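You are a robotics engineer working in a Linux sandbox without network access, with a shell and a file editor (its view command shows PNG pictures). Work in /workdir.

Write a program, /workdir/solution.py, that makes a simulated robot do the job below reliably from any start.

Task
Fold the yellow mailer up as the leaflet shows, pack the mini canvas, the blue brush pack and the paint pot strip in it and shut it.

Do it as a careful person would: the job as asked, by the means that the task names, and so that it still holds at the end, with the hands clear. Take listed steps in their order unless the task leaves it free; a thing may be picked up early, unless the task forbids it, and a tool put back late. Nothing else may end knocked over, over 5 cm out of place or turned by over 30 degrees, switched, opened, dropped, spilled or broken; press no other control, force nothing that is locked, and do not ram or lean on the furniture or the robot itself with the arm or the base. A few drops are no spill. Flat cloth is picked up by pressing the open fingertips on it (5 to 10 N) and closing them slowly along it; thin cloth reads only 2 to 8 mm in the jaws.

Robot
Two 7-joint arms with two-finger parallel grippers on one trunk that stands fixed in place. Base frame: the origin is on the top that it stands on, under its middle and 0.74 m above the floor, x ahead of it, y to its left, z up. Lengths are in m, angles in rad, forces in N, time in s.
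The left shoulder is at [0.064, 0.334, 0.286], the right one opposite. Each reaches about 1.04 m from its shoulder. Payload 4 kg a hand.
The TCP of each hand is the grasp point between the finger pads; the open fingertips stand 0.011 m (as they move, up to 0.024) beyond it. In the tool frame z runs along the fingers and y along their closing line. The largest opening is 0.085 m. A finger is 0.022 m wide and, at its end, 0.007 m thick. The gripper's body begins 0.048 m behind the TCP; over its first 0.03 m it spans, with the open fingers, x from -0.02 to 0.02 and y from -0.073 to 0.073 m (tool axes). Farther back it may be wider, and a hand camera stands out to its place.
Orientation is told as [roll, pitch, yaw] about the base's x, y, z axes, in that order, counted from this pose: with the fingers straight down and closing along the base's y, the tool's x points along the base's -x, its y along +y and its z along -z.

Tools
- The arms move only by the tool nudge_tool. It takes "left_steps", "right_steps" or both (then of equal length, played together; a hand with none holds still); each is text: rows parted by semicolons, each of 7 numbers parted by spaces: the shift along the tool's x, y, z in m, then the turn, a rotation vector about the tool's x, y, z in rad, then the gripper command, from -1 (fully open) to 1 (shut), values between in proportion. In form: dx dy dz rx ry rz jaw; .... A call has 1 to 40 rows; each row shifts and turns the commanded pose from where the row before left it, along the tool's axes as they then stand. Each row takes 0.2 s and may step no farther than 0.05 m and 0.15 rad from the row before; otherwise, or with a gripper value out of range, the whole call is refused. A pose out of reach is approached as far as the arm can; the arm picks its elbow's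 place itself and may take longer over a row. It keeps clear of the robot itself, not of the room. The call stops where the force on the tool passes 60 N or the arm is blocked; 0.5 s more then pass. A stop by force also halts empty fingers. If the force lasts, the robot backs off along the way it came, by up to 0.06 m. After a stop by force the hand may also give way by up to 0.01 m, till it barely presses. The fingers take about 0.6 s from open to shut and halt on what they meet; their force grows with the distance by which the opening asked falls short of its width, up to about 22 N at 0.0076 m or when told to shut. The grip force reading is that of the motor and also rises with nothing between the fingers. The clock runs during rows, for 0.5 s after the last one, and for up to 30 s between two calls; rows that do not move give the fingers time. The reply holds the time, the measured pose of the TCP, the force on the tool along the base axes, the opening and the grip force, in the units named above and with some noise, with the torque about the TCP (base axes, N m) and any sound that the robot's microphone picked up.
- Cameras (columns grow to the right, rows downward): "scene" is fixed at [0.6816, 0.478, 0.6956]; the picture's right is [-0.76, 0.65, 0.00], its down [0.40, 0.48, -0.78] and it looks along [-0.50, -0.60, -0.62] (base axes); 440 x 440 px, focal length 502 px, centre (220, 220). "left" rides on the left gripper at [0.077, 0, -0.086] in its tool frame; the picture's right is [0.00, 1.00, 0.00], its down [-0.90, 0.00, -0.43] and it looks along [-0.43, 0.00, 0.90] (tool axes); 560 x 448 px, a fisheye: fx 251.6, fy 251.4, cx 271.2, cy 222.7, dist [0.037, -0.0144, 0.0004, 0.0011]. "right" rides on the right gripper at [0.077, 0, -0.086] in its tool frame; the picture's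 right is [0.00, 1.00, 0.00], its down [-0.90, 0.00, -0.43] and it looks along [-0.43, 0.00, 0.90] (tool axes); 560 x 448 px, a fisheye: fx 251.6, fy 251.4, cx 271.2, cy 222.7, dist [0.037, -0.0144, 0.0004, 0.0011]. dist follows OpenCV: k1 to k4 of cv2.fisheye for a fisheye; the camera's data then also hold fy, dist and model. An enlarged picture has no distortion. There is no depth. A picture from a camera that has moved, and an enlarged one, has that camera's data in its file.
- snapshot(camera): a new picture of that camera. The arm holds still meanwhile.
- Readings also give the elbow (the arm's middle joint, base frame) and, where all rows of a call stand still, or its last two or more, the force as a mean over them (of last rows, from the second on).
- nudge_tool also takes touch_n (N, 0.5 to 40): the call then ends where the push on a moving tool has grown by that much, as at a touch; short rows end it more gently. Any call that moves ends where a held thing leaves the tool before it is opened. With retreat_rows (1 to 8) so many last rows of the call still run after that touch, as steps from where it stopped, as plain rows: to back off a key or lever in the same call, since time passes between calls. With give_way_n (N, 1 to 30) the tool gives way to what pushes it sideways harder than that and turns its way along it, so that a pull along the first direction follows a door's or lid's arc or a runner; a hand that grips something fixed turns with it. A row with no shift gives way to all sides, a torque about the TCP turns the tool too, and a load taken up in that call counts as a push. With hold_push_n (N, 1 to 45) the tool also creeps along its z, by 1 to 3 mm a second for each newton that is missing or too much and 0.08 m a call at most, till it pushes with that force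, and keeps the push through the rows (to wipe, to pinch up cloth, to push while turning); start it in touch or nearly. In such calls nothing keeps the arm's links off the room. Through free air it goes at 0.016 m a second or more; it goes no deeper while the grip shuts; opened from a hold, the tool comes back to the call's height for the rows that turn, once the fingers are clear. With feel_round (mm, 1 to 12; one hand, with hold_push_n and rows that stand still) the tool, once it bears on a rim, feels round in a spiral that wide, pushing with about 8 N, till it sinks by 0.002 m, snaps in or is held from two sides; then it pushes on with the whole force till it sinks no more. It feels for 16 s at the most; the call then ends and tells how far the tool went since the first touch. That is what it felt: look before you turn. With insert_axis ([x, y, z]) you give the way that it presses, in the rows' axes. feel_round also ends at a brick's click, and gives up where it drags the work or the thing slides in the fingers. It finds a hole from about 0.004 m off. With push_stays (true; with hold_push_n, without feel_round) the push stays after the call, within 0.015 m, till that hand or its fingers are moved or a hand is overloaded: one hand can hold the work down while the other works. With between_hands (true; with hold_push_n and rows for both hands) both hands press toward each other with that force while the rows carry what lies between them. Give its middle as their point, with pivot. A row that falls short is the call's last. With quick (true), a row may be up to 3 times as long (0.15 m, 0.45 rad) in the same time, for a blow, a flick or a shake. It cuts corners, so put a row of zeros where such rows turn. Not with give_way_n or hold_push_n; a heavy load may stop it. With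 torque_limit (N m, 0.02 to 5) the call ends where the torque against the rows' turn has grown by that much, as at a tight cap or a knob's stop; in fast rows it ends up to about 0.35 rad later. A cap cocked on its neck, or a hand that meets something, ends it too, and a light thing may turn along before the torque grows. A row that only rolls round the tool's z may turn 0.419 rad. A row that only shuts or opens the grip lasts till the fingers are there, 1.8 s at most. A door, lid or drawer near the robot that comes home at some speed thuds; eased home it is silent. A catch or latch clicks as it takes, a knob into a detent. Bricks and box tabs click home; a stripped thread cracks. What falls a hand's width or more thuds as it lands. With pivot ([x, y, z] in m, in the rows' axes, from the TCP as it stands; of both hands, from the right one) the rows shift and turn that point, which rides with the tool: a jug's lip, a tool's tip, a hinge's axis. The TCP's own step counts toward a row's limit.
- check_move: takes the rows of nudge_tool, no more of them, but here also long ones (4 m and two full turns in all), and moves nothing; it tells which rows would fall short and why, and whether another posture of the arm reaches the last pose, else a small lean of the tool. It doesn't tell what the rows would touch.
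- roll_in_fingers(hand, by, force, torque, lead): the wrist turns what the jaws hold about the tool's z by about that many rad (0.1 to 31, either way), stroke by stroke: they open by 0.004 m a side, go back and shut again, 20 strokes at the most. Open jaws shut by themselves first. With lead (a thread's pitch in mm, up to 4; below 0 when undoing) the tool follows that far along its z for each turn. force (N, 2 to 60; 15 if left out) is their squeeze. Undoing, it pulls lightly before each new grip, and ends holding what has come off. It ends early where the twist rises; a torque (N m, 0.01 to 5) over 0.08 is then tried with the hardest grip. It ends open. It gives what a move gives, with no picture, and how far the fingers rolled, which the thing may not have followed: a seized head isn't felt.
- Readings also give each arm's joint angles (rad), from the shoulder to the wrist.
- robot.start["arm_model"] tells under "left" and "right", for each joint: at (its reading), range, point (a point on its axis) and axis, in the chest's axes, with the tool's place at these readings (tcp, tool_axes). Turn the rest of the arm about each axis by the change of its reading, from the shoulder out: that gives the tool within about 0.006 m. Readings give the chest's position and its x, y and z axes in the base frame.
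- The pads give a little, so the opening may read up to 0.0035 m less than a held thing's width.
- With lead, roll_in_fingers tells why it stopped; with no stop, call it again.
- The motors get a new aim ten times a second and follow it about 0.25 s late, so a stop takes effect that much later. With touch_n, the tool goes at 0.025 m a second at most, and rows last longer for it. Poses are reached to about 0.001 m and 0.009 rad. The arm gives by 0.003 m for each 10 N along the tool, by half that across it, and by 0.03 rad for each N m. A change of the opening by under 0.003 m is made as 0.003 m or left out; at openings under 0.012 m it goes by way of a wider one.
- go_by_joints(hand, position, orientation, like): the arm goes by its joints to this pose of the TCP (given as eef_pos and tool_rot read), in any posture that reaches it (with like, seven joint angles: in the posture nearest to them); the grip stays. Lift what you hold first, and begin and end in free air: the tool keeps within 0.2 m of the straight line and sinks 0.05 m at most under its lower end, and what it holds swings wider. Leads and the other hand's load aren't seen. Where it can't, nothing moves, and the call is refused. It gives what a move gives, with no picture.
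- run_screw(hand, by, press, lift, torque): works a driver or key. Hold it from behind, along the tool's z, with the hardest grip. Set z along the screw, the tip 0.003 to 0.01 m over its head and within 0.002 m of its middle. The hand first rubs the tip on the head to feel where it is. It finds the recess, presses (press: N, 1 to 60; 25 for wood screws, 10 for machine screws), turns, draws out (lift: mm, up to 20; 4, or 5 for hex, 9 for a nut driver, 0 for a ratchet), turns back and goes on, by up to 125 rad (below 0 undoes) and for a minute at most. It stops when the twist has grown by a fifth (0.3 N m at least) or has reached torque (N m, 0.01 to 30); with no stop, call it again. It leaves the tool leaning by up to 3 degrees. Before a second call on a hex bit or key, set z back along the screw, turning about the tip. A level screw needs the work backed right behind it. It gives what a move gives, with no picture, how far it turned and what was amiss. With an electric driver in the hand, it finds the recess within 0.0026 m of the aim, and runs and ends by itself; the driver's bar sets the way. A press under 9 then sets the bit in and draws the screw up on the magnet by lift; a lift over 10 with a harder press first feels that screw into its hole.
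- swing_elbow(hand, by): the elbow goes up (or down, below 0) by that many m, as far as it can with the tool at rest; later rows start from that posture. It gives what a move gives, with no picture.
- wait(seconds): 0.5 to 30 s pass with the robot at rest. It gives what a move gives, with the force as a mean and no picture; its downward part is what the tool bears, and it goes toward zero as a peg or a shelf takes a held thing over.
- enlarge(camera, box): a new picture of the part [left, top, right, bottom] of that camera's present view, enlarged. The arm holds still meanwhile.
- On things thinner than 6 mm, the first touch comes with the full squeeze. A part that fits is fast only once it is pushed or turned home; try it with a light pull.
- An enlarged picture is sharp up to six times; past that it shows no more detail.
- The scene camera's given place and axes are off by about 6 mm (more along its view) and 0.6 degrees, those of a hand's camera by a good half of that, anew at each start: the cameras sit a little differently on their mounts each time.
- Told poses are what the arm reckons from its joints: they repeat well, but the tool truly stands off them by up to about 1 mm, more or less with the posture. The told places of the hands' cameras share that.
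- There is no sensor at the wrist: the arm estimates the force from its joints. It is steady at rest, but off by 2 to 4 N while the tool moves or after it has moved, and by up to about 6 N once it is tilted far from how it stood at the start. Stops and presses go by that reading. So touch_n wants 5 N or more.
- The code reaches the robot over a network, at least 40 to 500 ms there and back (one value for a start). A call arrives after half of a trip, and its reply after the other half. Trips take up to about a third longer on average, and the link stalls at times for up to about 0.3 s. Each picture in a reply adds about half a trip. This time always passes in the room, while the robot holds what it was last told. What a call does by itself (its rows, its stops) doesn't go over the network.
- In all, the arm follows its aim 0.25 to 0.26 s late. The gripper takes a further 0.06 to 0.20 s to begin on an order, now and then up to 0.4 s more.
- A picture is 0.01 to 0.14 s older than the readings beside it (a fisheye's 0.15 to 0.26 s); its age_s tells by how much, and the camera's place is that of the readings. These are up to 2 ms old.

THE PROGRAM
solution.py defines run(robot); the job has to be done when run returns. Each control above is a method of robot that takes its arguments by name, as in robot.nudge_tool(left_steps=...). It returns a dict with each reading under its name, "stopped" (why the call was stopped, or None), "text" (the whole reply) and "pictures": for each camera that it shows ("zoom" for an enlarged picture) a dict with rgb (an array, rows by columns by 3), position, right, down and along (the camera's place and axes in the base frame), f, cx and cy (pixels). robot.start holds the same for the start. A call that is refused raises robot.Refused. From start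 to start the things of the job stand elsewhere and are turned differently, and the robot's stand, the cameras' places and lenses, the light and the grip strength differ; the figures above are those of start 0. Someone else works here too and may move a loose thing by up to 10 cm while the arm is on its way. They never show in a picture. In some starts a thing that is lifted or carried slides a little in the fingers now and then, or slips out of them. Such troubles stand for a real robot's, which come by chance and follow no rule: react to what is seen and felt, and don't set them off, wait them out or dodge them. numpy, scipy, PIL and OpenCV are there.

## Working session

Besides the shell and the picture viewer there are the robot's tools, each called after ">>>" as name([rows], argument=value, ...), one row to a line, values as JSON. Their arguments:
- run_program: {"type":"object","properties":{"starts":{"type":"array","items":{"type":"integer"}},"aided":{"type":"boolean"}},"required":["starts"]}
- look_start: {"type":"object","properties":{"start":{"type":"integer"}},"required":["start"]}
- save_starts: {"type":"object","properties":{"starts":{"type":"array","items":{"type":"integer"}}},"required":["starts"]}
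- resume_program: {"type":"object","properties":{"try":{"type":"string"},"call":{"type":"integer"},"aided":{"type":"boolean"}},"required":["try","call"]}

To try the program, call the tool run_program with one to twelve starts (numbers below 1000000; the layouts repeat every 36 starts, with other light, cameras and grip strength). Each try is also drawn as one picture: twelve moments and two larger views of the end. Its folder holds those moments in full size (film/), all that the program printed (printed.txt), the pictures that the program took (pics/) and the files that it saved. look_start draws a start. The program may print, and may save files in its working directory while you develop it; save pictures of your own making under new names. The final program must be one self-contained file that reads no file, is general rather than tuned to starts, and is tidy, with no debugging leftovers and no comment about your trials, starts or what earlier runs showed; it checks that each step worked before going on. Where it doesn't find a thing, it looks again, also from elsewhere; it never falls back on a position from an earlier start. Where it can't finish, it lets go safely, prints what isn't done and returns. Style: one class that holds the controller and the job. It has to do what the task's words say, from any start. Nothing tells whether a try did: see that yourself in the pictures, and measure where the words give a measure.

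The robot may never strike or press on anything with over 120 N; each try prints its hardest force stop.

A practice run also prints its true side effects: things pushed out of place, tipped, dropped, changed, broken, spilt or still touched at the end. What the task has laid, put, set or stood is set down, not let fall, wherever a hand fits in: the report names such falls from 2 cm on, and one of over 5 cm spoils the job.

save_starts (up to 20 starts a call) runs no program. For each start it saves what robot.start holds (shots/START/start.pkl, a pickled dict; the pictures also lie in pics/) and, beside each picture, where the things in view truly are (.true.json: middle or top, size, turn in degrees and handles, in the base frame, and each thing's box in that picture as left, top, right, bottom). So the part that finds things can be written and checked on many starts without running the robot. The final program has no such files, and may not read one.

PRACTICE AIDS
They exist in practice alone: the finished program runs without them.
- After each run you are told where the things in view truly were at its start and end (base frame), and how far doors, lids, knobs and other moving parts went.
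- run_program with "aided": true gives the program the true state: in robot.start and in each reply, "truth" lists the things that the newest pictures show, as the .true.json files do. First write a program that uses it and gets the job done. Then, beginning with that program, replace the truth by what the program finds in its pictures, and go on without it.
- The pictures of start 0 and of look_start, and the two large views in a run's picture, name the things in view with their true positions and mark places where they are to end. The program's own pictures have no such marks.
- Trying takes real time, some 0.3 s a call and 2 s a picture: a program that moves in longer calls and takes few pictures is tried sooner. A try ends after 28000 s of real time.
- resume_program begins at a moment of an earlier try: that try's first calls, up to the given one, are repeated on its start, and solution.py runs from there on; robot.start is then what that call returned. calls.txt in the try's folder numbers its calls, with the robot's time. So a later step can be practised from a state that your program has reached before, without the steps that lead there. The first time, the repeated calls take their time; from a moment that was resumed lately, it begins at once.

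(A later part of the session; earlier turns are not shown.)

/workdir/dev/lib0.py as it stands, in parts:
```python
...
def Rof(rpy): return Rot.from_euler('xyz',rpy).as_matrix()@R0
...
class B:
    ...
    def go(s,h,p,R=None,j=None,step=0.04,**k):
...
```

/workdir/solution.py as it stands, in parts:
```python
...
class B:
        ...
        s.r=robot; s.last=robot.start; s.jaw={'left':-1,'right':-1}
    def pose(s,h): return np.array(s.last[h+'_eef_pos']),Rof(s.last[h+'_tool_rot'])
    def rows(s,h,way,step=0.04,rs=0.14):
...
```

View /tmp/m.png

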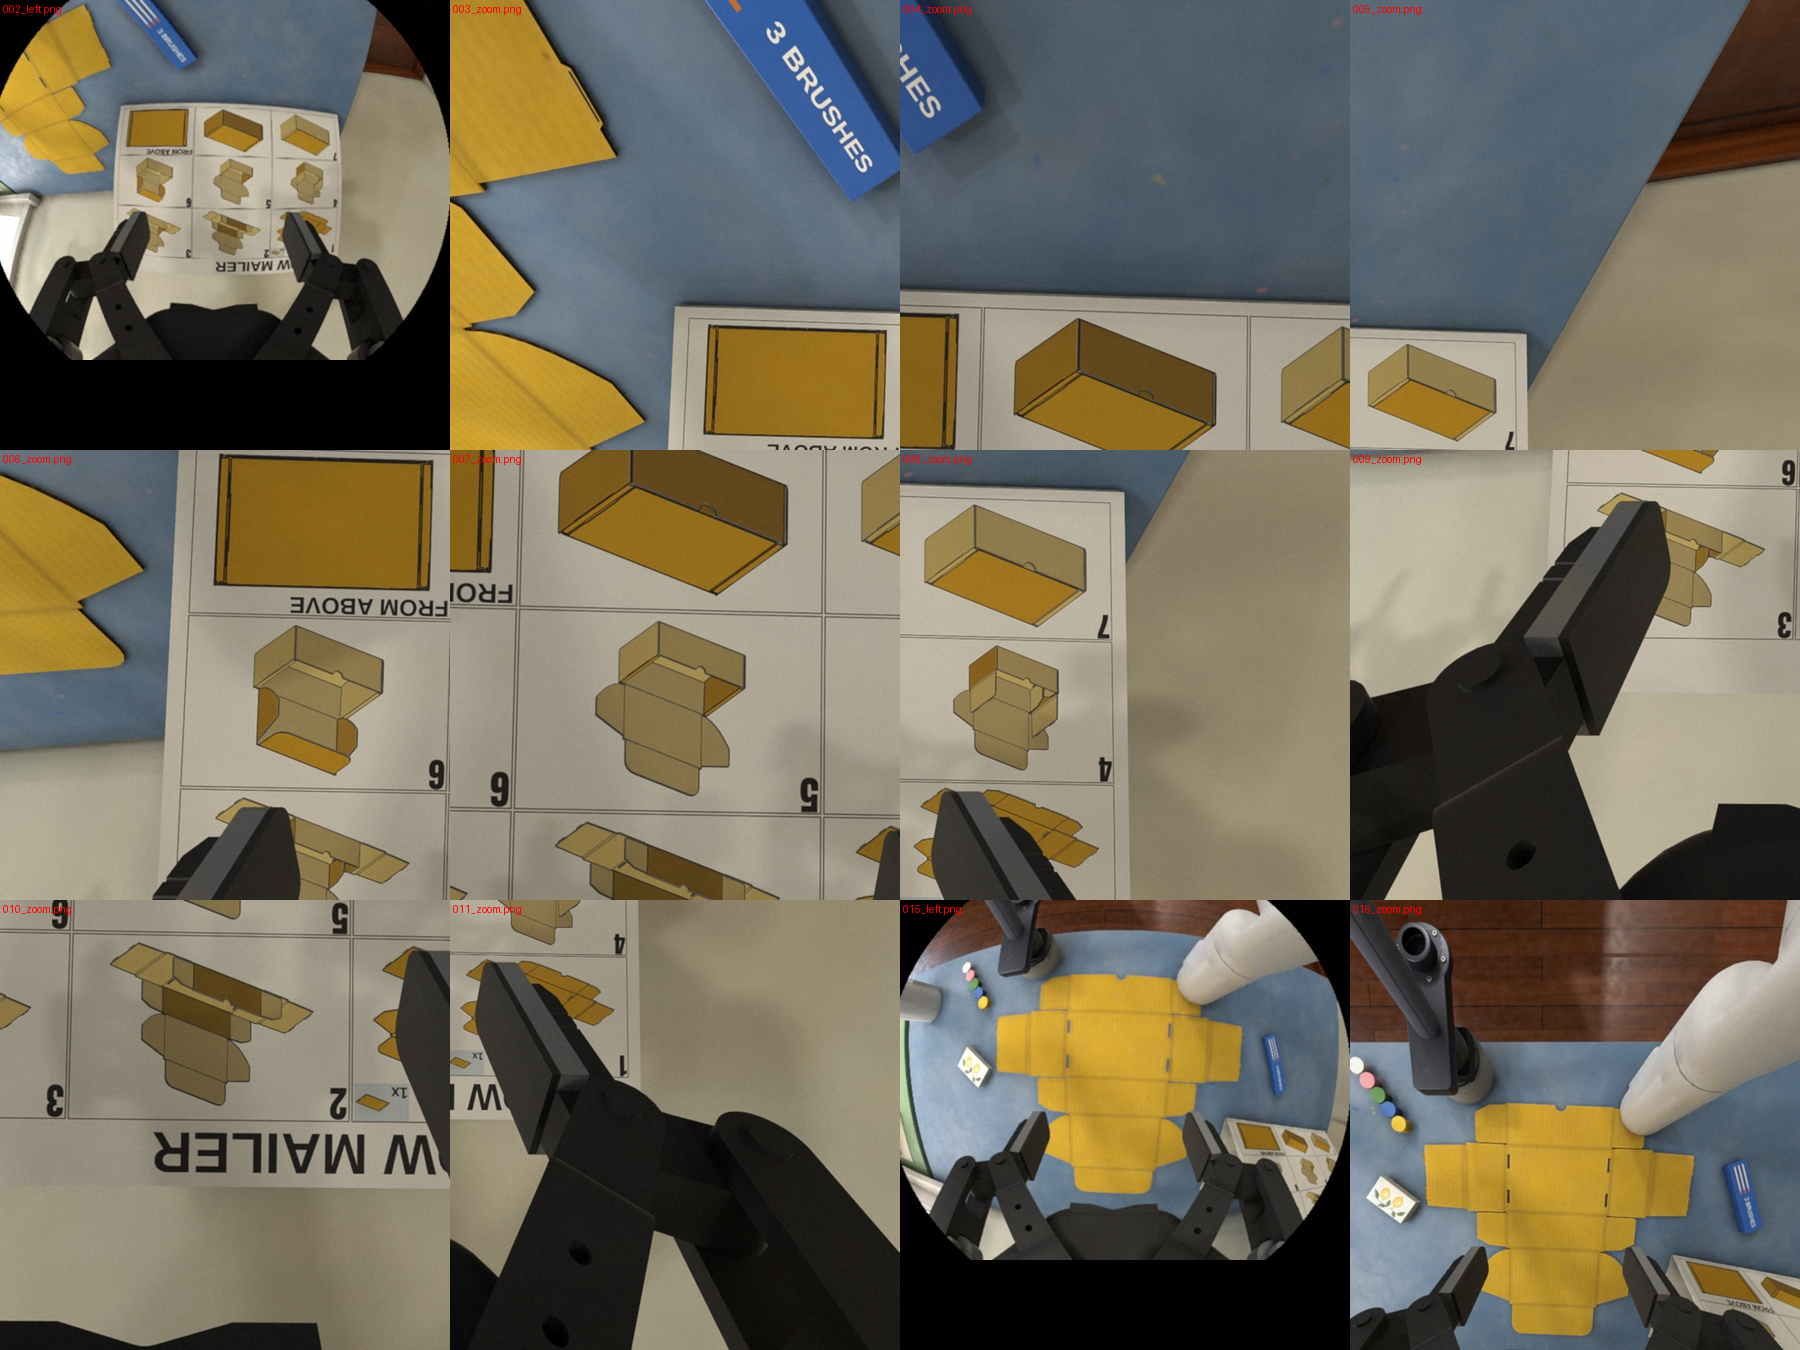

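```bash
cd /workdir; cat dev/lib0.py > solution.py; cat >> solution.py <<'E'
def run(robot):
    b=B(robot)
    r=b.go('left',[0.31,0.6,0.33],Rof([0,-0.55,-0.19]))
    r=robot.snapshot(camera='left')
    for y in (135,185,235):
        for x in (170,240,310):
            robot.enlarge(camera='left',box=[x,y-15,x+90,y+65])
    b.go('left',[0.25,0.45,0.35],Rof([0,0,0]))
    b.go('right',[0.25,-0.25,0.35],Rof([0,0,0]))
    for p in ([0.27,0.17,0.2],[0.3,0.33,0.12],[0.3,0.02,0.12],[0.47,0.17,0.12],[0.2,0.17,0.12]):
        b.go('left',p,Rof([0,0.44,0]))
        r=robot.snapshot(camera='left')
        r=robot.enlarge(camera='left',box=[140,60,400,320])
E
```

```text
(no output)
```

>>> run_program(starts=[5], aided=true)

```text
start 5: the program ran to its end; ended at 24 s after 28 calls; force stops 0; side effects: none; picture: runs/005_start5/film.png
truly, at the start (base frame, m): yellow mailer middle [0.192, 0.169, 0.002], turned -92.0 degrees; mini canvas middle [0.23, -0.153, 0.008], turned -129.0 degrees; yellow mailer inside top [0.196, 0.169, 0.003], turned -92.0 degrees; blue brush pack middle [0.221, 0.527, 0.008], turned 21.0 degrees; paint pot strip middle [0.042, -0.153, 0.009], turned -147.0 degrees; leaflet middle [0.474, 0.593, 0.133], turned -101.0 degrees; yellow mailer right lid wing middle [0.389, 0.041, 0.002], turned to 0.0 degrees (shut 90.0, open 0.0); yellow mailer right back ear middle [0.287, 0.036, 0.002], turned to 0.0 degrees (shut 90.0, open 0.0); yellow mailer lid middle [0.393, 0.161, 0.002], turned to -0.0 degrees (shut 90.0, open 0.0); yellow mailer back wall middle [0.294, 0.165, 0.002], turned to -0.0 degrees (shut 90.0, open 0.0); yellow mailer tuck flap middle [0.489, 0.158, 0.002], turned to -0.0 degrees (shut 90.0, open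 0.0); yellow mailer right outer wall middle [0.187, 0.028, 0.002], turned to -0.0 degrees (shut 90.0, open 0.0); yellow mailer right wall top middle [0.185, -0.013, 0.002], turned to 0.0 degrees (shut 90.0, open 0.0); yellow mailer right inner wall middle [0.184, -0.053, 0.002], turned to 0.0 degrees (shut 90.0, open 0.0); yellow mailer left lid wing middle [0.398, 0.281, 0.002], turned to 0.0 degrees (shut 90.0, open 0.0); yellow mailer left inner wall middle [0.2, 0.391, 0.002], turned to 0.0 degrees (shut 90.0, open 0.0)
truly, at the end (base frame, m): yellow mailer middle [0.192, 0.169, 0.002], turned -92.0 degrees; mini canvas middle [0.23, -0.153, 0.008], turned -129.0 degrees; yellow mailer inside top [0.196, 0.169, 0.003], turned -92.0 degrees; blue brush pack middle [0.221, 0.527, 0.008], turned 21.0 degrees; paint pot strip middle [0.042, -0.153, 0.009], turned -147.0 degrees; yellow mailer back wall middle [0.294, 0.165, 0.002], turned to -0.0 degrees (shut 90.0, open 0.0); yellow mailer front wall middle [0.091, 0.172, 0.002], turned to 0.0 degrees (shut 90.0, open 0.0); yellow mailer left outer wall middle [0.197, 0.31, 0.002], turned to -0.0 degrees (shut 90.0, open 0.0); yellow mailer right outer wall middle [0.187, 0.028, 0.002], turned to -0.0 degrees (shut 90.0, open 0.0); yellow mailer left back ear middle [0.297, 0.294, 0.002], turned to 0.0 degrees (shut 90.0, open 0.0); yellow mailer right back ear middle [0.287, 0.036, 0.002], turned to 0.0 degrees (shut 90.0, open 0.0); yellow mailer left front ear middle [0.097, 0.301, 0.002], turned to -0.0 degrees (shut 90.0, open 0.0); yellow mailer right front ear middle [0.087, 0.044, 0.002], turned to -0.0 degrees (shut 90.0, open 0.0); yellow mailer left wall top middle [0.199, 0.35, 0.002], turned to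 0.0 degrees (shut 90.0, open 0.0); yellow mailer right wall top middle [0.185, -0.013, 0.002], turned to 0.0 degrees (shut 90.0, open 0.0); yellow mailer lid middle [0.393, 0.161, 0.002], turned to -0.0 degrees (shut 90.0, open 0.0)
truly, parts that move: yellow mailer right lid wing turns from 90 (shut) to 0 (open) degrees: 0 at the start, 0 to 0 on the way, 0 at the end; yellow mailer right back ear turns from 90 (shut) to 0 (open) degrees: 0 at the start, 0 to 0 on the way, 0 at the end; yellow mailer lid turns from 90 (shut) to 0 (open) degrees: -0 at the start, -0 to -0 on the way, -0 at the end; yellow mailer back wall turns from 90 (shut) to 0 (open) degrees: -0 at the start, -0 to -0 on the way, -0 at the end; yellow mailer tuck flap turns from 90 (shut) to 0 (open) degrees: -0 at the start, -0 to -0 on the way, -0 at the end; yellow mailer right outer wall turns from 90 (shut) to 0 (open) degrees: -0 at the start, -0 to -0 on the way, -0 at the end; yellow mailer right wall top turns from 90 (shut) to 0 (open) degrees: 0 at the start, 0 to 0 on the way, 0 at the end; yellow mailer right inner wall turns from 90 (shut) to 0 (open) degrees: 0 at the start, 0 to 0 on the way, 0 at the end
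```

```bash
cd /workdir; ls runs/005_start5/pics/*.png | tr '\n' ' '; python3 -c "
from PIL import Image
M=Image.new('RGB',(560*3,560*3))
for k in range(9):
    M.paste(Image.open('runs/005_start5/pics/%03d_zoom.png'%(k+3)),((k%3)*560,(k//3)*560))
M.rotate(180).save('/tmp/m.png')"
```

```text
runs/005_start5/pics/000_left.png runs/005_start5/pics/000_right.png runs/005_start5/pics/000_scene.png runs/005_start5/pics/002_left.png runs/005_start5/pics/003_zoom.png runs/005_start5/pics/004_zoom.png runs/005_start5/pics/005_zoom.png runs/005_start5/pics/006_zoom.png runs/005_start5/pics/007_zoom.png runs/005_start5/pics/008_zoom.png runs/005_start5/pics/009_zoom.png runs/005_start5/pics/010_zoom.png runs/005_start5/pics/011_zoom.png runs/005_start5/pics/017_left.png runs/005_start5/pics/018_zoom.png runs/005_start5/pics/020_left.png runs/005_start5/pics/021_zoom.png runs/005_start5/pics/024_left.png runs/005_start5/pics/025_zoom.png runs/005_start5/pics/027_left.png runs/005_start5/pics/028_zoom.png runs/005_start5/pics/031_left.png runs/005_start5/pics/032_zoom.png 
```

View /tmp/m.png

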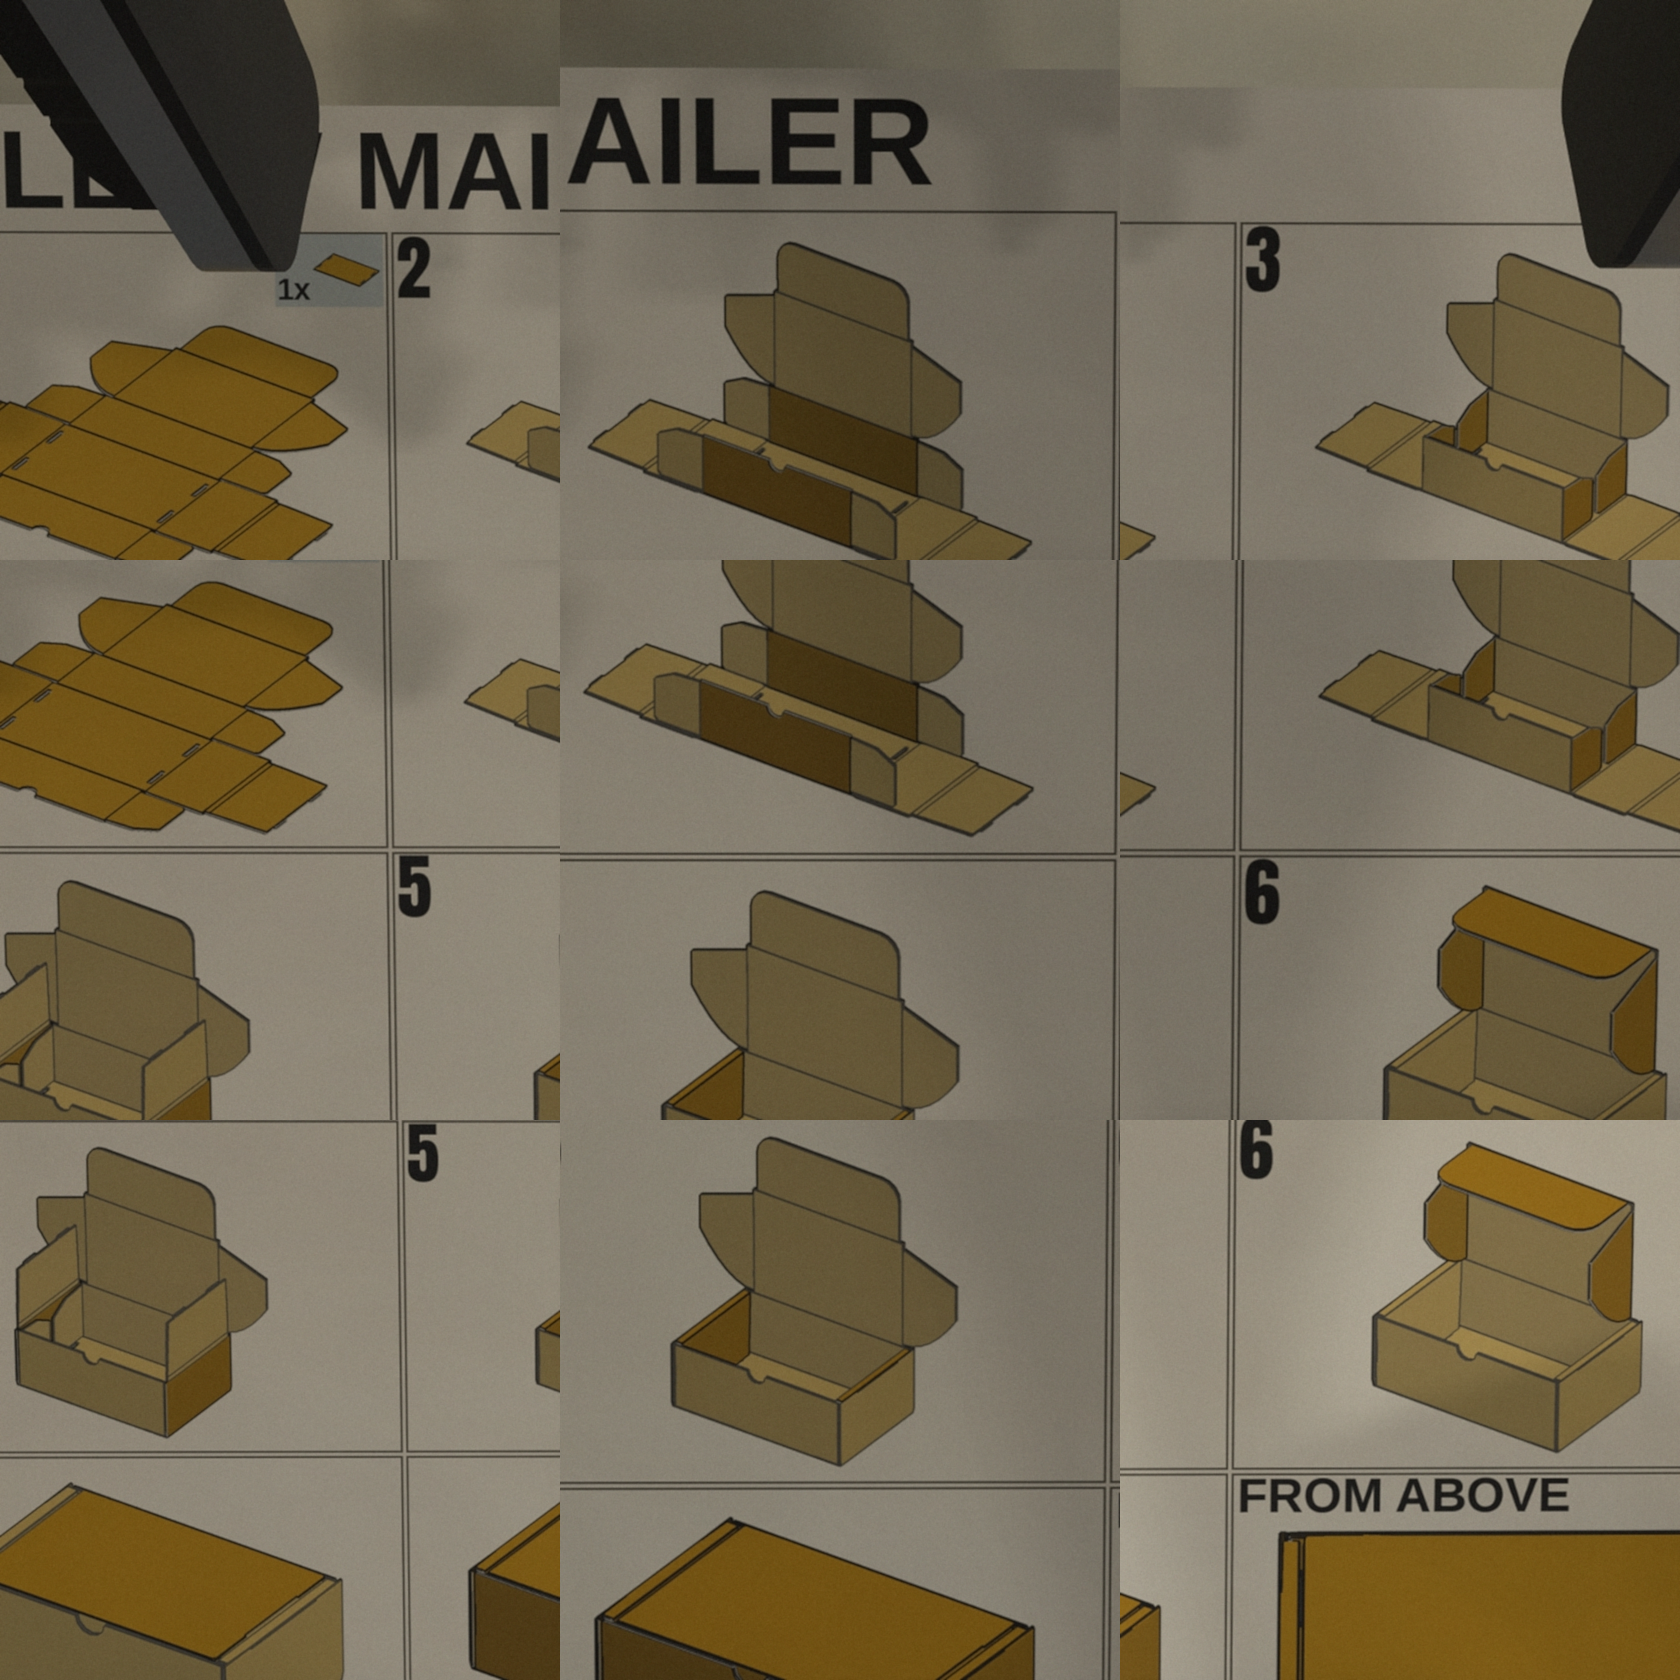

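```bash
cd /workdir; cat > dev/vis.py <<'E'
import numpy as np, cv2, json
from PIL import Image
def load(f):
    d=json.load(open(f[:-4]+'.json')); d={k:(np.array(v) if isinstance(v,list) else v) for k,v in d.items()}
    d['rgb']=np.array(Image.open(f).convert('RGB')); return d
def project(pic,P):
    d=np.asarray(P,float)-pic['position']
    x,y,z=d@pic['right'],d@pic['down'],d@pic['along']
    if pic.get('model')=='fisheye':
        r=np.hypot(x,y)+1e-12; th=np.arctan2(r,z); k=pic['dist']; t2=th*th
        s=th*(1+t2*(k[0]+t2*(k[1]+t2*(k[2]+t2*k[3]))))/r
        u,v=pic['cx']+pic['f']*s*x,pic['cy']+pic['fy']*s*y
        bad=th>1.15
    else:
        u,v=pic['cx']+pic['f']*x/np.maximum(z,1e-6),pic['cy']+pic['f']*y/np.maximum(z,1e-6); bad=z<=0.001
    return np.stack([np.where(bad,-1e4,u),np.where(bad,-1e4,v)],-1)
def ortho(pic,c,yaw,xr,yr,res,z=0.003):
    xs=np.arange(xr[0],xr[1],res); ys=np.arange(yr[1],yr[0],-res)
    X,Y=np.meshgrid(xs,ys); cs,sn=np.cos(yaw),np.sin(yaw)
    P=np.stack([c[0]+cs*X-sn*Y,c[1]+sn*X+cs*Y,np.full_like(X,z)],-1)
    uv=project(pic,P).astype(np.float32)
    return cv2.remap(pic['rgb'],uv[...,0]-0.5,uv[...,1]-0.5,cv2.INTER_CUBIC)
E
python3 - <<'E'
import sys; sys.path.insert(0,'dev')
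from vis import *
res=0.0004
xr=(-0.3,0.3); yr=(-0.17,0.37)
acc=None
for n in (18,21,25,28,32):
    p=load('runs/005_start5/pics/%03d_zoom.png'%n)
    o=ortho(p,(0.192,0.169),np.radians(-92.3),xr,yr,res)
    if acc is None: acc=o
    else:
        m=cv2.erode((o.sum(-1)>130).astype(np.uint8),np.ones((9,9)))>0
        acc[m]=o[m]
acc=np.ascontiguousarray(acc)
for x in np.arange(-0.3,0.3,0.02):
    u=int(round((x-xr[0])/res)); cv2.line(acc,(u,0),(u,15),(255,0,0),1); cv2.putText(acc,'%d'%round(x*1000),(u-12,28),0,0.4,(255,255,255))
for y in np.arange(-0.16,0.37,0.02):
    v=int(round((yr[1]-y)/res)); cv2.line(acc,(0,v),(15,v),(255,0,0),1); cv2.putText(acc,'%d'%round(y*1000),(17,v+4),0,0.4,(255,255,255))
Image.fromarray(acc).save('/tmp/m.png')
E
```

```text
(no output)
```

View /tmp/m.png

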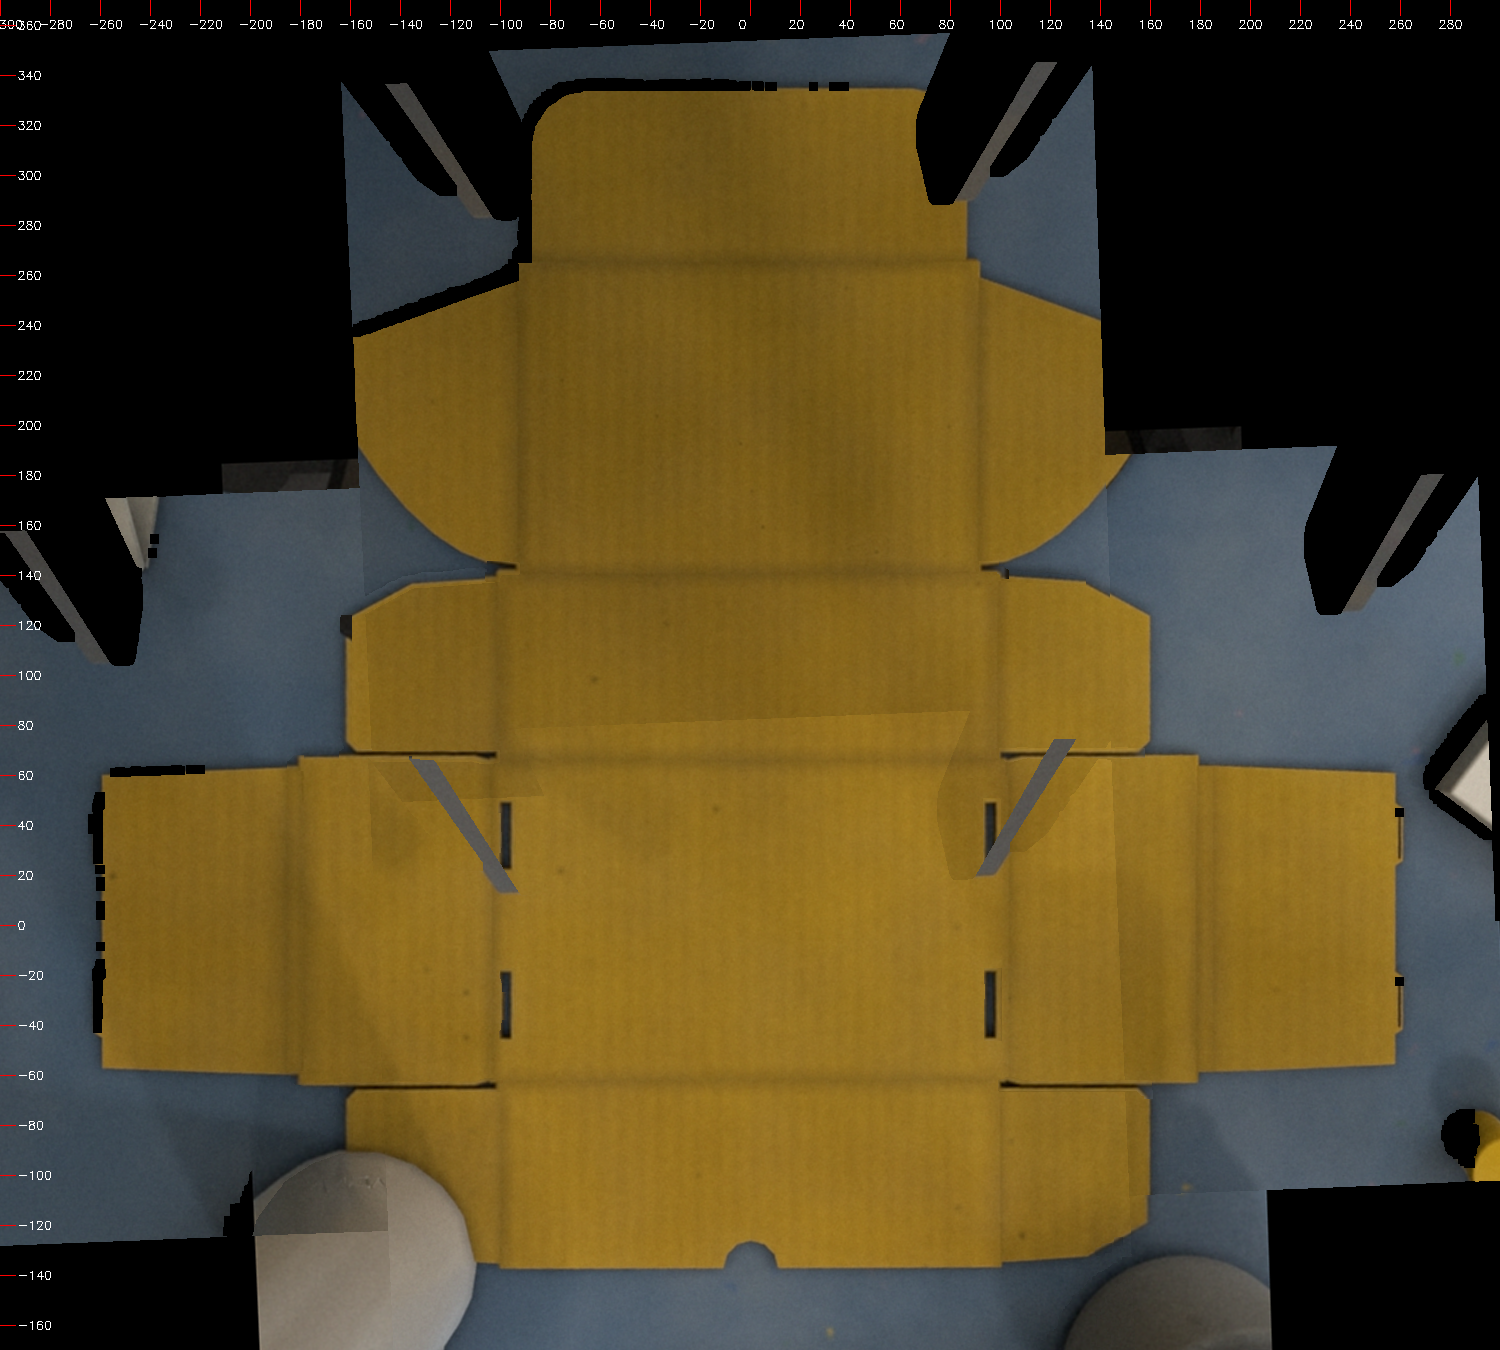

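```bash
cd /workdir; cat > dev/lib0.py <<'E'
import numpy as np, cv2
from scipy.spatial.transform import Rotation as Rot
np.set_printoptions(precision=4,suppress=True,linewidth=200)
R0=np.diag([-1.,1,-1])
def Rof(rpy): return Rot.from_euler('xyz',rpy).as_matrix()@R0
def rpy_of(R): return Rot.from_matrix(R@R0.T).as_euler('xyz')
def rv(v): return Rot.from_rotvec(v).as_matrix()
def Rz(a): return rv([0,0,a])
def Rx(a): return rv([a,0,0])
def Ry(a): return rv([0,a,0])
D=np.pi/180
def txt(rows): return '; '.join(' '.join('%.6f'%v for v in r) for r in rows)
class B:
    def __init__(s,robot):
        s.r=robot; s.last=robot.start; s.jaw={'left':-1,'right':-1}; s.T={}; s.upd(robot.start); s.n=0
        s.cmd={h:s.pose(h) for h in s.jaw}
    def upd(s,r):
        if 'left_eef_pos' in r: s.last=r
        s.seen={t['name'].replace('yellow mailer ',''):t for t in r.get('truth',[])}
        s.T.update(s.seen); return r
    def pose(s,h): return np.array(s.last[h+'_eef_pos']),Rof(s.last[h+'_tool_rot'])
    def frame(s):
        m=s.T['yellow mailer']; s.c=np.array(m['centre'][:2]+[0.]); s.M=Rz(m['yaw']*D)
    def W(s,p): return s.c+s.M@np.array(p,float)
    def L(s,p): return s.M.T@(np.array(p,float)-s.c)
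    def rows(s,h,way,step=0.04,rs=0.14):
        p,R=s.pose(h); out=[]
        for (q,Q,j) in way:
            q=np.array(q,float)
            w=Rot.from_matrix(R.T@Q).as_rotvec()
            n=max(1,int(np.ceil(max(np.linalg.norm(q-p)/step,np.linalg.norm(w)/rs))))
            d=(q-p)/n
            for i in range(n):
                out.append(list(R.T@d)+list(w/n)+[j]); R=R@rv(w/n)
            p=q
        return out
    def path(s,h,way,step=0.04,tag='',**k):
        rows=s.rows(h,way,step); s.jaw[h]=way[-1][2]
        for i in range(0,len(rows),40):
            r=s.upd(s.r.nudge_tool(**{h+'_steps':txt(rows[i:i+40])},**k))
            if r['stopped']: break
        s.show(h,tag,way[-1][0]); return r
    def show(s,h,tag='',aim=None):
        r=s.last; p,R=s.pose(h)
        print('%5.1f %s %s'%(r['t'],h[0],tag),'p',np.round(s.L(p)*1000,1),'err',None if aim is None else np.round(s.M.T@(p-aim)*1000,1),'F',np.round(s.M.T@r[h+'_contact_force'],1),'w',r[h+'_gripper_width'],r['stopped'] or '', [l for l in r['text'].split('\n') if not l.startswith(('t:','left','right','chest'))] or '')
    def go(s,h,p,R=None,j=None,step=0.04,**k):
        if R is None: R=s.pose(h)[1]
        if j is None: j=s.jaw[h]
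        return s.path(h,[(p,R,j)],step,**k)
    def angles(s):
        m=s.seen.get('yellow mailer')
        print('      ',{''.join(w[0] for w in k.split())+k[-1]:t['now'] for k,t in s.seen.items() if 'now' in t and abs(t['now'])>0.5}, m and (m['centre'],m['yaw'],m['tilt']))
    def snap(s,c='scene'):
        r=s.upd(s.r.snapshot(camera=c)); s.angles(); return r
E
cat dev/lib0.py > solution.py; cat >> solution.py <<'E'
def run(robot):
    b=B(robot); b.frame(); W=b.W
    RL=Rof([0,0,0]); RL=Rz(90*D)@RL
    RL=Rx(-0.35)@RL
    b.go('right',W([-0.1,-0.2,0.25]),j=1)
    b.go('left',W([0.05,0.02,0.15]),RL,j=1)
    b.go('left',W([0.05,0.02,0.035]))
    b.go('left',W([0.05,0.02,0.02]),touch_n=6,tag='touch')
    b.upd(robot.wait(seconds=0.5)); b.show('left')
    r=b.upd(robot.nudge_tool(left_steps='0 0 0 0 0 0 1; 0 0 0 0 0 0 1')); b.show('left','zero')
    r=b.upd(robot.nudge_tool(left_steps='0 0 0 0 0 0 1;'*9+'0 0 0 0 0 0 1',hold_push_n=15,push_stays=True)); b.show('left','hold'); print(r['text'])
    RR=Rz(182*D)@R0
    RR=Rz(2*D)@R0
    b.go('right',W([-0.05,-0.155,0.1]),RR)
    b.go('right',W([-0.05,-0.155,0.032]),RR)
    b.go('right',W([-0.05,-0.155,0.015]),RR,touch_n=6,tag='table')
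    b.upd(robot.wait(seconds=0.5)); b.show('right')
    z=b.pose('right')[0][2]
    for dz in (0.001,0.001,0.001):
        r=b.upd(robot.nudge_tool(right_steps='0 0 %f 0 0 0 1; 0 0 0 0 0 0 1; 0 0 0 0 0 0 1'%-dz)); b.show('right','up')
    b.snap('right')
    b.snap()
E
```

```text
(no output)
```

>>> run_program(starts=[7], aided=true)

```text
start 7: the program ran to its end; ended at 21 s after 16 calls; force stops 0; side effects: kit box is still touched; picture: runs/006_start7/film.png
truly, at the start (base frame, m): yellow mailer middle [0.265, -0.14, 0.002], turned 92.0 degrees; mini canvas middle [0.324, 0.194, 0.008], turned -138.0 degrees; yellow mailer inside top [0.261, -0.141, 0.003], turned 92.0 degrees; blue brush pack middle [0.186, -0.63, 0.008], turned 108.0 degrees; paint pot strip middle [0.041, 0.128, 0.009], turned -30.0 degrees; yellow mailer left inner wall middle [0.272, -0.362, 0.002], turned to 0.0 degrees (shut 90.0, open 0.0); yellow mailer left wall top middle [0.271, -0.322, 0.002], turned to 0.0 degrees (shut 90.0, open 0.0); yellow mailer left front ear middle [0.369, -0.266, 0.002], turned to -0.0 degrees (shut 90.0, open 0.0); yellow mailer left outer wall middle [0.269, -0.281, 0.002], turned to -0.0 degrees (shut 90.0, open 0.0); yellow mailer right front ear middle [0.362, -0.009, 0.002], turned to -0.0 degrees (shut 90.0, open 0.0); yellow mailer front wall middle [0.367, -0.137, 0.002], turned to 0.0 degrees (shut 90.0, open 0.0); yellow mailer left back ear middle [0.169, -0.272, 0.002], turned to 0.0 degrees (shut 90.0, open 0.0); yellow mailer right outer wall middle [0.261, 0.001, 0.002], turned to -0.0 degrees (shut 90.0, open 0.0); yellow mailer right wall top middle [0.26, 0.041, 0.002], turned to 0.0 degrees (shut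 90.0, open 0.0)
truly, at the end (base frame, m): yellow mailer middle [0.265, -0.141, 0.002], turned 92.0 degrees; mini canvas middle [0.324, 0.194, 0.008], turned -138.0 degrees; yellow mailer inside top [0.261, -0.141, 0.003], turned 92.0 degrees; blue brush pack middle [0.186, -0.63, 0.008], turned 108.0 degrees; paint pot strip middle [0.041, 0.128, 0.009], turned -30.0 degrees; yellow mailer front wall middle [0.367, -0.138, 0.002], turned to 0.0 degrees (shut 90.0, open 0.0); yellow mailer right outer wall middle [0.261, 0.0, 0.002], turned to 0.0 degrees (shut 90.0, open 0.0); yellow mailer back wall middle [0.164, -0.144, 0.002], turned to 0.0 degrees (shut 90.0, open 0.0); yellow mailer left front ear middle [0.369, -0.267, 0.002], turned to -0.0 degrees (shut 90.0, open 0.0); yellow mailer right back ear middle [0.162, -0.015, 0.002], turned to 0.0 degrees (shut 90.0, open 0.0); yellow mailer right wall top middle [0.26, 0.041, 0.002], turned to -0.0 degrees (shut 90.0, open 0.0); yellow mailer right front ear middle [0.362, -0.009, 0.002], turned to 0.0 degrees (shut 90.0, open 0.0); yellow mailer right inner wall middle [0.259, 0.081, 0.002], turned to -0.0 degrees (shut 90.0, open 0.0); yellow mailer left outer wall middle [0.27, -0.282, 0.002], turned to 0.0 degrees (shut 90.0, open 0.0); yellow mailer lid middle [0.064, -0.147, 0.002], turned to -0.0 degrees (shut 90.0, open 0.0); yellow mailer right lid wing middle [0.06, -0.026, 0.002], turned to 0.0 degrees (shut 90.0, open 0.0)
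truly, parts that move: yellow mailer left inner wall turns from 90 (shut) to 0 (open) degrees: 0 at the start, 0 to 0 on the way, 0 at the end; yellow mailer left wall top turns from 90 (shut) to 0 (open) degrees: 0 at the start, 0 to 0 on the way, 0 at the end; yellow mailer left front ear turns from 90 (shut) to 0 (open) degrees: -0 at the start, -0 to -0 on the way, -0 at the end; yellow mailer left outer wall turns from 90 (shut) to 0 (open) degrees: -0 at the start, -0 to -0 on the way, 0 at the end; yellow mailer right front ear turns from 90 (shut) to 0 (open) degrees: -0 at the start, -0 to -0 on the way, 0 at the end; yellow mailer front wall turns from 90 (shut) to 0 (open) degrees: 0 at the start, 0 to 0 on the way, 0 at the end; yellow mailer left back ear turns from 90 (shut) to 0 (open) degrees: 0 at the start, 0 to 0 on the way, 0 at the end; yellow mailer right outer wall turns from 90 (shut) to 0 (open) degrees: -0 at the start, -0 to -0 on the way, 0 at the end
  2.0 r  p [ -98.7 -200.2  250. ] err [ 1.3 -0.2  0. ] F [-0.3  0.7 -1.8] w 0.0  
  5.0 l  p [ 49.8  19.4 151.1] err [-0.2 -0.6  1.1] F [ 1.9 -1.1  2.3] w 0.0  
  6.2 l  p [49.8 20.8 34. ] err [-0.2  0.8 -1. ] F [-1.  -1.2  2.9] w 0.0  
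  7.4 l touch p [50.1 20.5 29.4] err [0.1 0.5 9.4] F [0.9 0.2 2. ] w 0.0 stopped in row 1 (left hand): the force on the tool changed by as much as was asked; the commanded pose now lies on the row's line, as far along as the tool got ["stopped in row 1 (left hand): the force on the tool changed by as much as was asked; the commanded pose now lies on the row's line, as far along as the tool got"]
  8.5 l  p [50.  20.5 29.4] err None F [1.3 0.1 2. ] w 0.0  
  9.5 l zero p [49.9 20.5 29.4] err None F [1.  0.1 2. ] w 0.0  
 12.0 l hold p [49.6 20.6 28.8] err None F [ 6.   0.1 13.5] w 0.0  
t: 12.0
left_eef_pos: [0.2427, -0.0911, 0.0288]
left_tool_rot: [-0.002, 0.347, 1.571]
left_contact_force: [-0.3, 6.0, 13.5]
left_mean force: [-0.25, 5.44, 12.72]
left_still pressing with: 15
left_wrist_torque: [0.15, 0.22, -0.05]
left_gripper_width: 0.0
left_grip_force: 31.8
left_joint angles: [0.883, 0.684, -0.223, 2.131, -0.75, 0.047, 1.279]
left_elbow: [0.233, 0.1292, 0.6131]
right_eef_pos: [0.4679, -0.2323, 0.25]
right_tool_rot: [0.001, 0.0, -0.004]
right_contact_force: [-0.1, -0.3, -2.1]
right_mean force: [-0.15, -0.22, -2.14]
right_wrist_torque: [0.01, -0.17, 0.11]
right_gripper_width: 0.0
right_grip_force: 31.9
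right_joint angles: [0.827, 0.386, 0.836, 1.688, -0.305, 1.204, -3.063]
right_elbow: [0.1751, -0.215, 0.674]
left joints allow a turn about the tool's z of: [4.014, -5.061]
chest position: [-0.0, 0.0002, 0.2858]
chest axes: [[1.0, 0.0, 0.0001], [0.0, 1.0, 0.0], [-0.0001, 0.0, 1.0]]
 13.6 r  p [ -50.2 -154.7  100.1] err [-0.2  0.3  0.1] F [-1.2  0.5 -0.3] w 0.0  
 14.7 r  p [ -49.8 -155.1   31.8] err [ 0.2 -0.1 -0.2] F [-2.2 -3.3  0. ] w 0.0  
 15.9 r table p [ -50.  -155.2   15.3] err [-0.  -0.2  0.3] F [-1.1 -1.8  0.5] w 0.0  
 17.0 r  p [ -50.  -155.5   15.4] err None F [-1.  -1.7  0.2] w 0.0  
 18.2 r up p [ -49.8 -155.3   16.3] err None F [-0.4 -2.  -1.3] w 0.0  
 19.3 r up p [ -49.7 -155.3   17.5] err None F [ 0.3 -1.5 -1.7] w 0.0  
 20.5 r up p [ -49.6 -155.3   18.4] err None F [-0.1 -1.8 -1.6] w 0.0  
       {} ([0.265, -0.141, 0.002], 92.0, 0)
       {} ([0.265, -0.141, 0.002], 92.0, 0)
```

View /workdir/runs/006_start7/film.png

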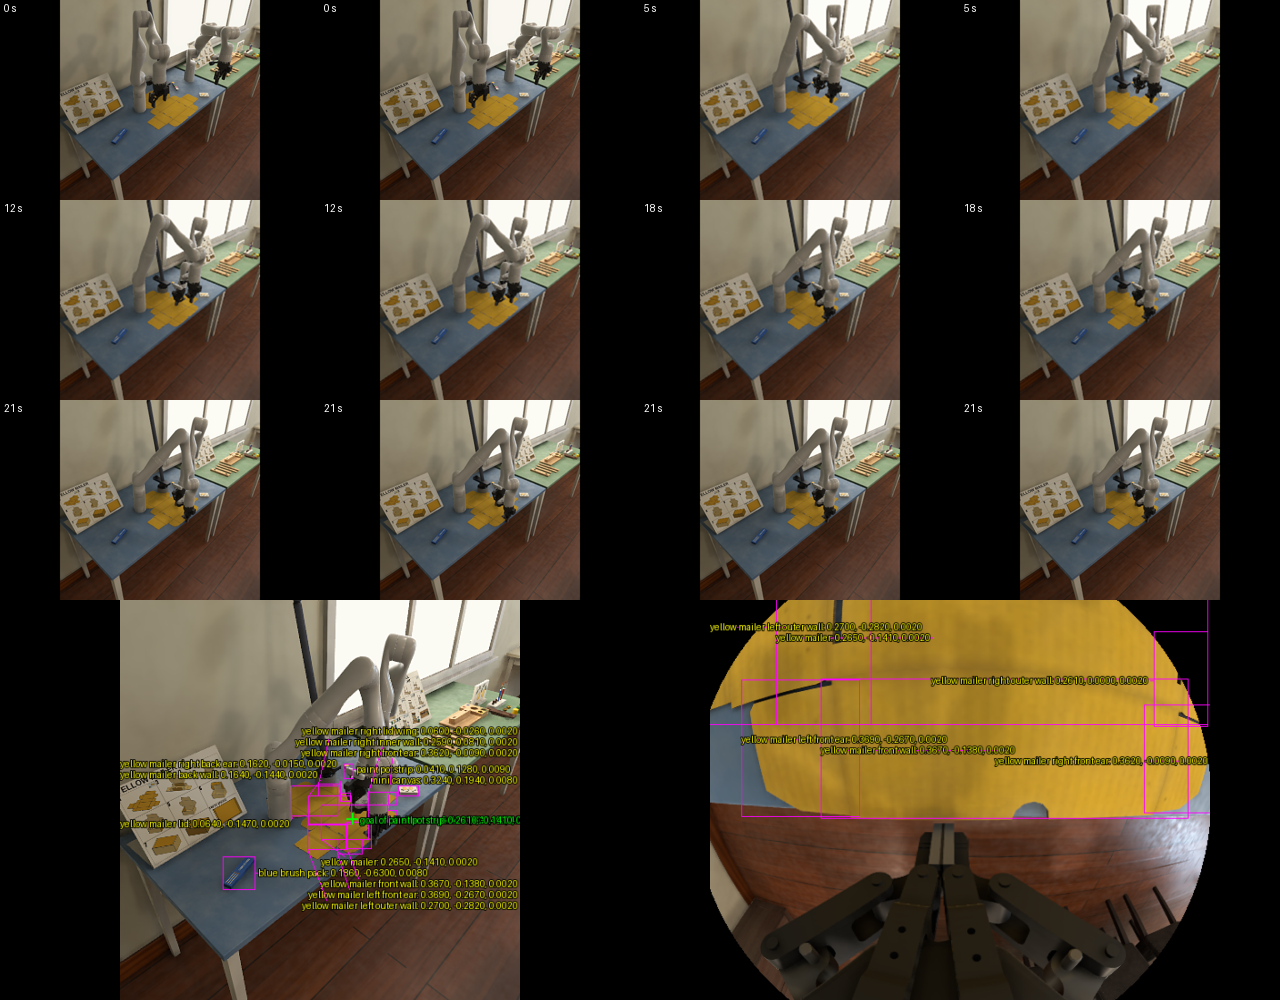

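```bash
cd /workdir; ls runs/006_start7/pics runs/006_start7/film; python3 -c "
from PIL import Image
print(Image.open('runs/006_start7/film.png').size, Image.open('runs/006_start7/film/'+sorted(__import__('os').listdir('runs/006_start7/film'))[0]).size)"
```

```text
runs/006_start7/film:
00_0s.png
01_0s.png
02_5s.png
03_5s.png
04_12s.png
05_12s.png
06_18s.png
07_18s.png
08_21s.png
09_21s.png
10_21s.png
11_21s.png

runs/006_start7/pics:
000_left.json
000_left.png
000_right.json
000_right.png
000_scene.json
000_scene.png
018_right.json
018_right.png
019_scene.json
019_scene.png
(1280, 1000) (640, 400)
```

```bash
cd /workdir; cat > dev/layouts.py <<'E'
import sys,pickle; sys.path.insert(0,'dev')
from vis import *
res=0.0035; xr=(-0.85,0.85); yr=(-0.3,0.7)
tiles=[]
for s in range(36):
    d=pickle.load(open(f'shots/{s}/start.pkl','rb'))
    acc=None
    for c in ('scene','left','right'):
        o=ortho(d['pictures'][c],(0,0),-np.pi/2,xr,yr,res,0)
        if acc is None: acc=o
        else:
            o16=o.astype(int)
            m=((o16[...,2]>o16[...,0]+10)|((o16[...,0]>o16[...,2]+70)&(o16[...,1]>o16[...,2]+50)))|(acc.sum(-1)==0)
            acc[m]=o[m]
    acc=np.ascontiguousarray(acc)
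    def px(x,y): return int((-y-xr[0])/res),int((yr[1]-x)/res)
    for p in ((0,0),(0.06,0.33),(0.06,-0.33)): cv2.circle(acc,px(*p),int(0.046/res),(255,0,0),1)
    cv2.putText(acc,str(s),(5,20),0,0.7,(255,255,255),2)
    tiles.append(acc)
for k in range(2):
    T=tiles[k*18:k*18+18]+[tiles[0]*0]*2
    Image.fromarray(np.vstack([np.hstack(T[i*4:i*4+4]) for i in range(5)])).save(f'/tmp/m{k}.png')
E
python3 dev/layouts.py
```

```text
(no output)
```

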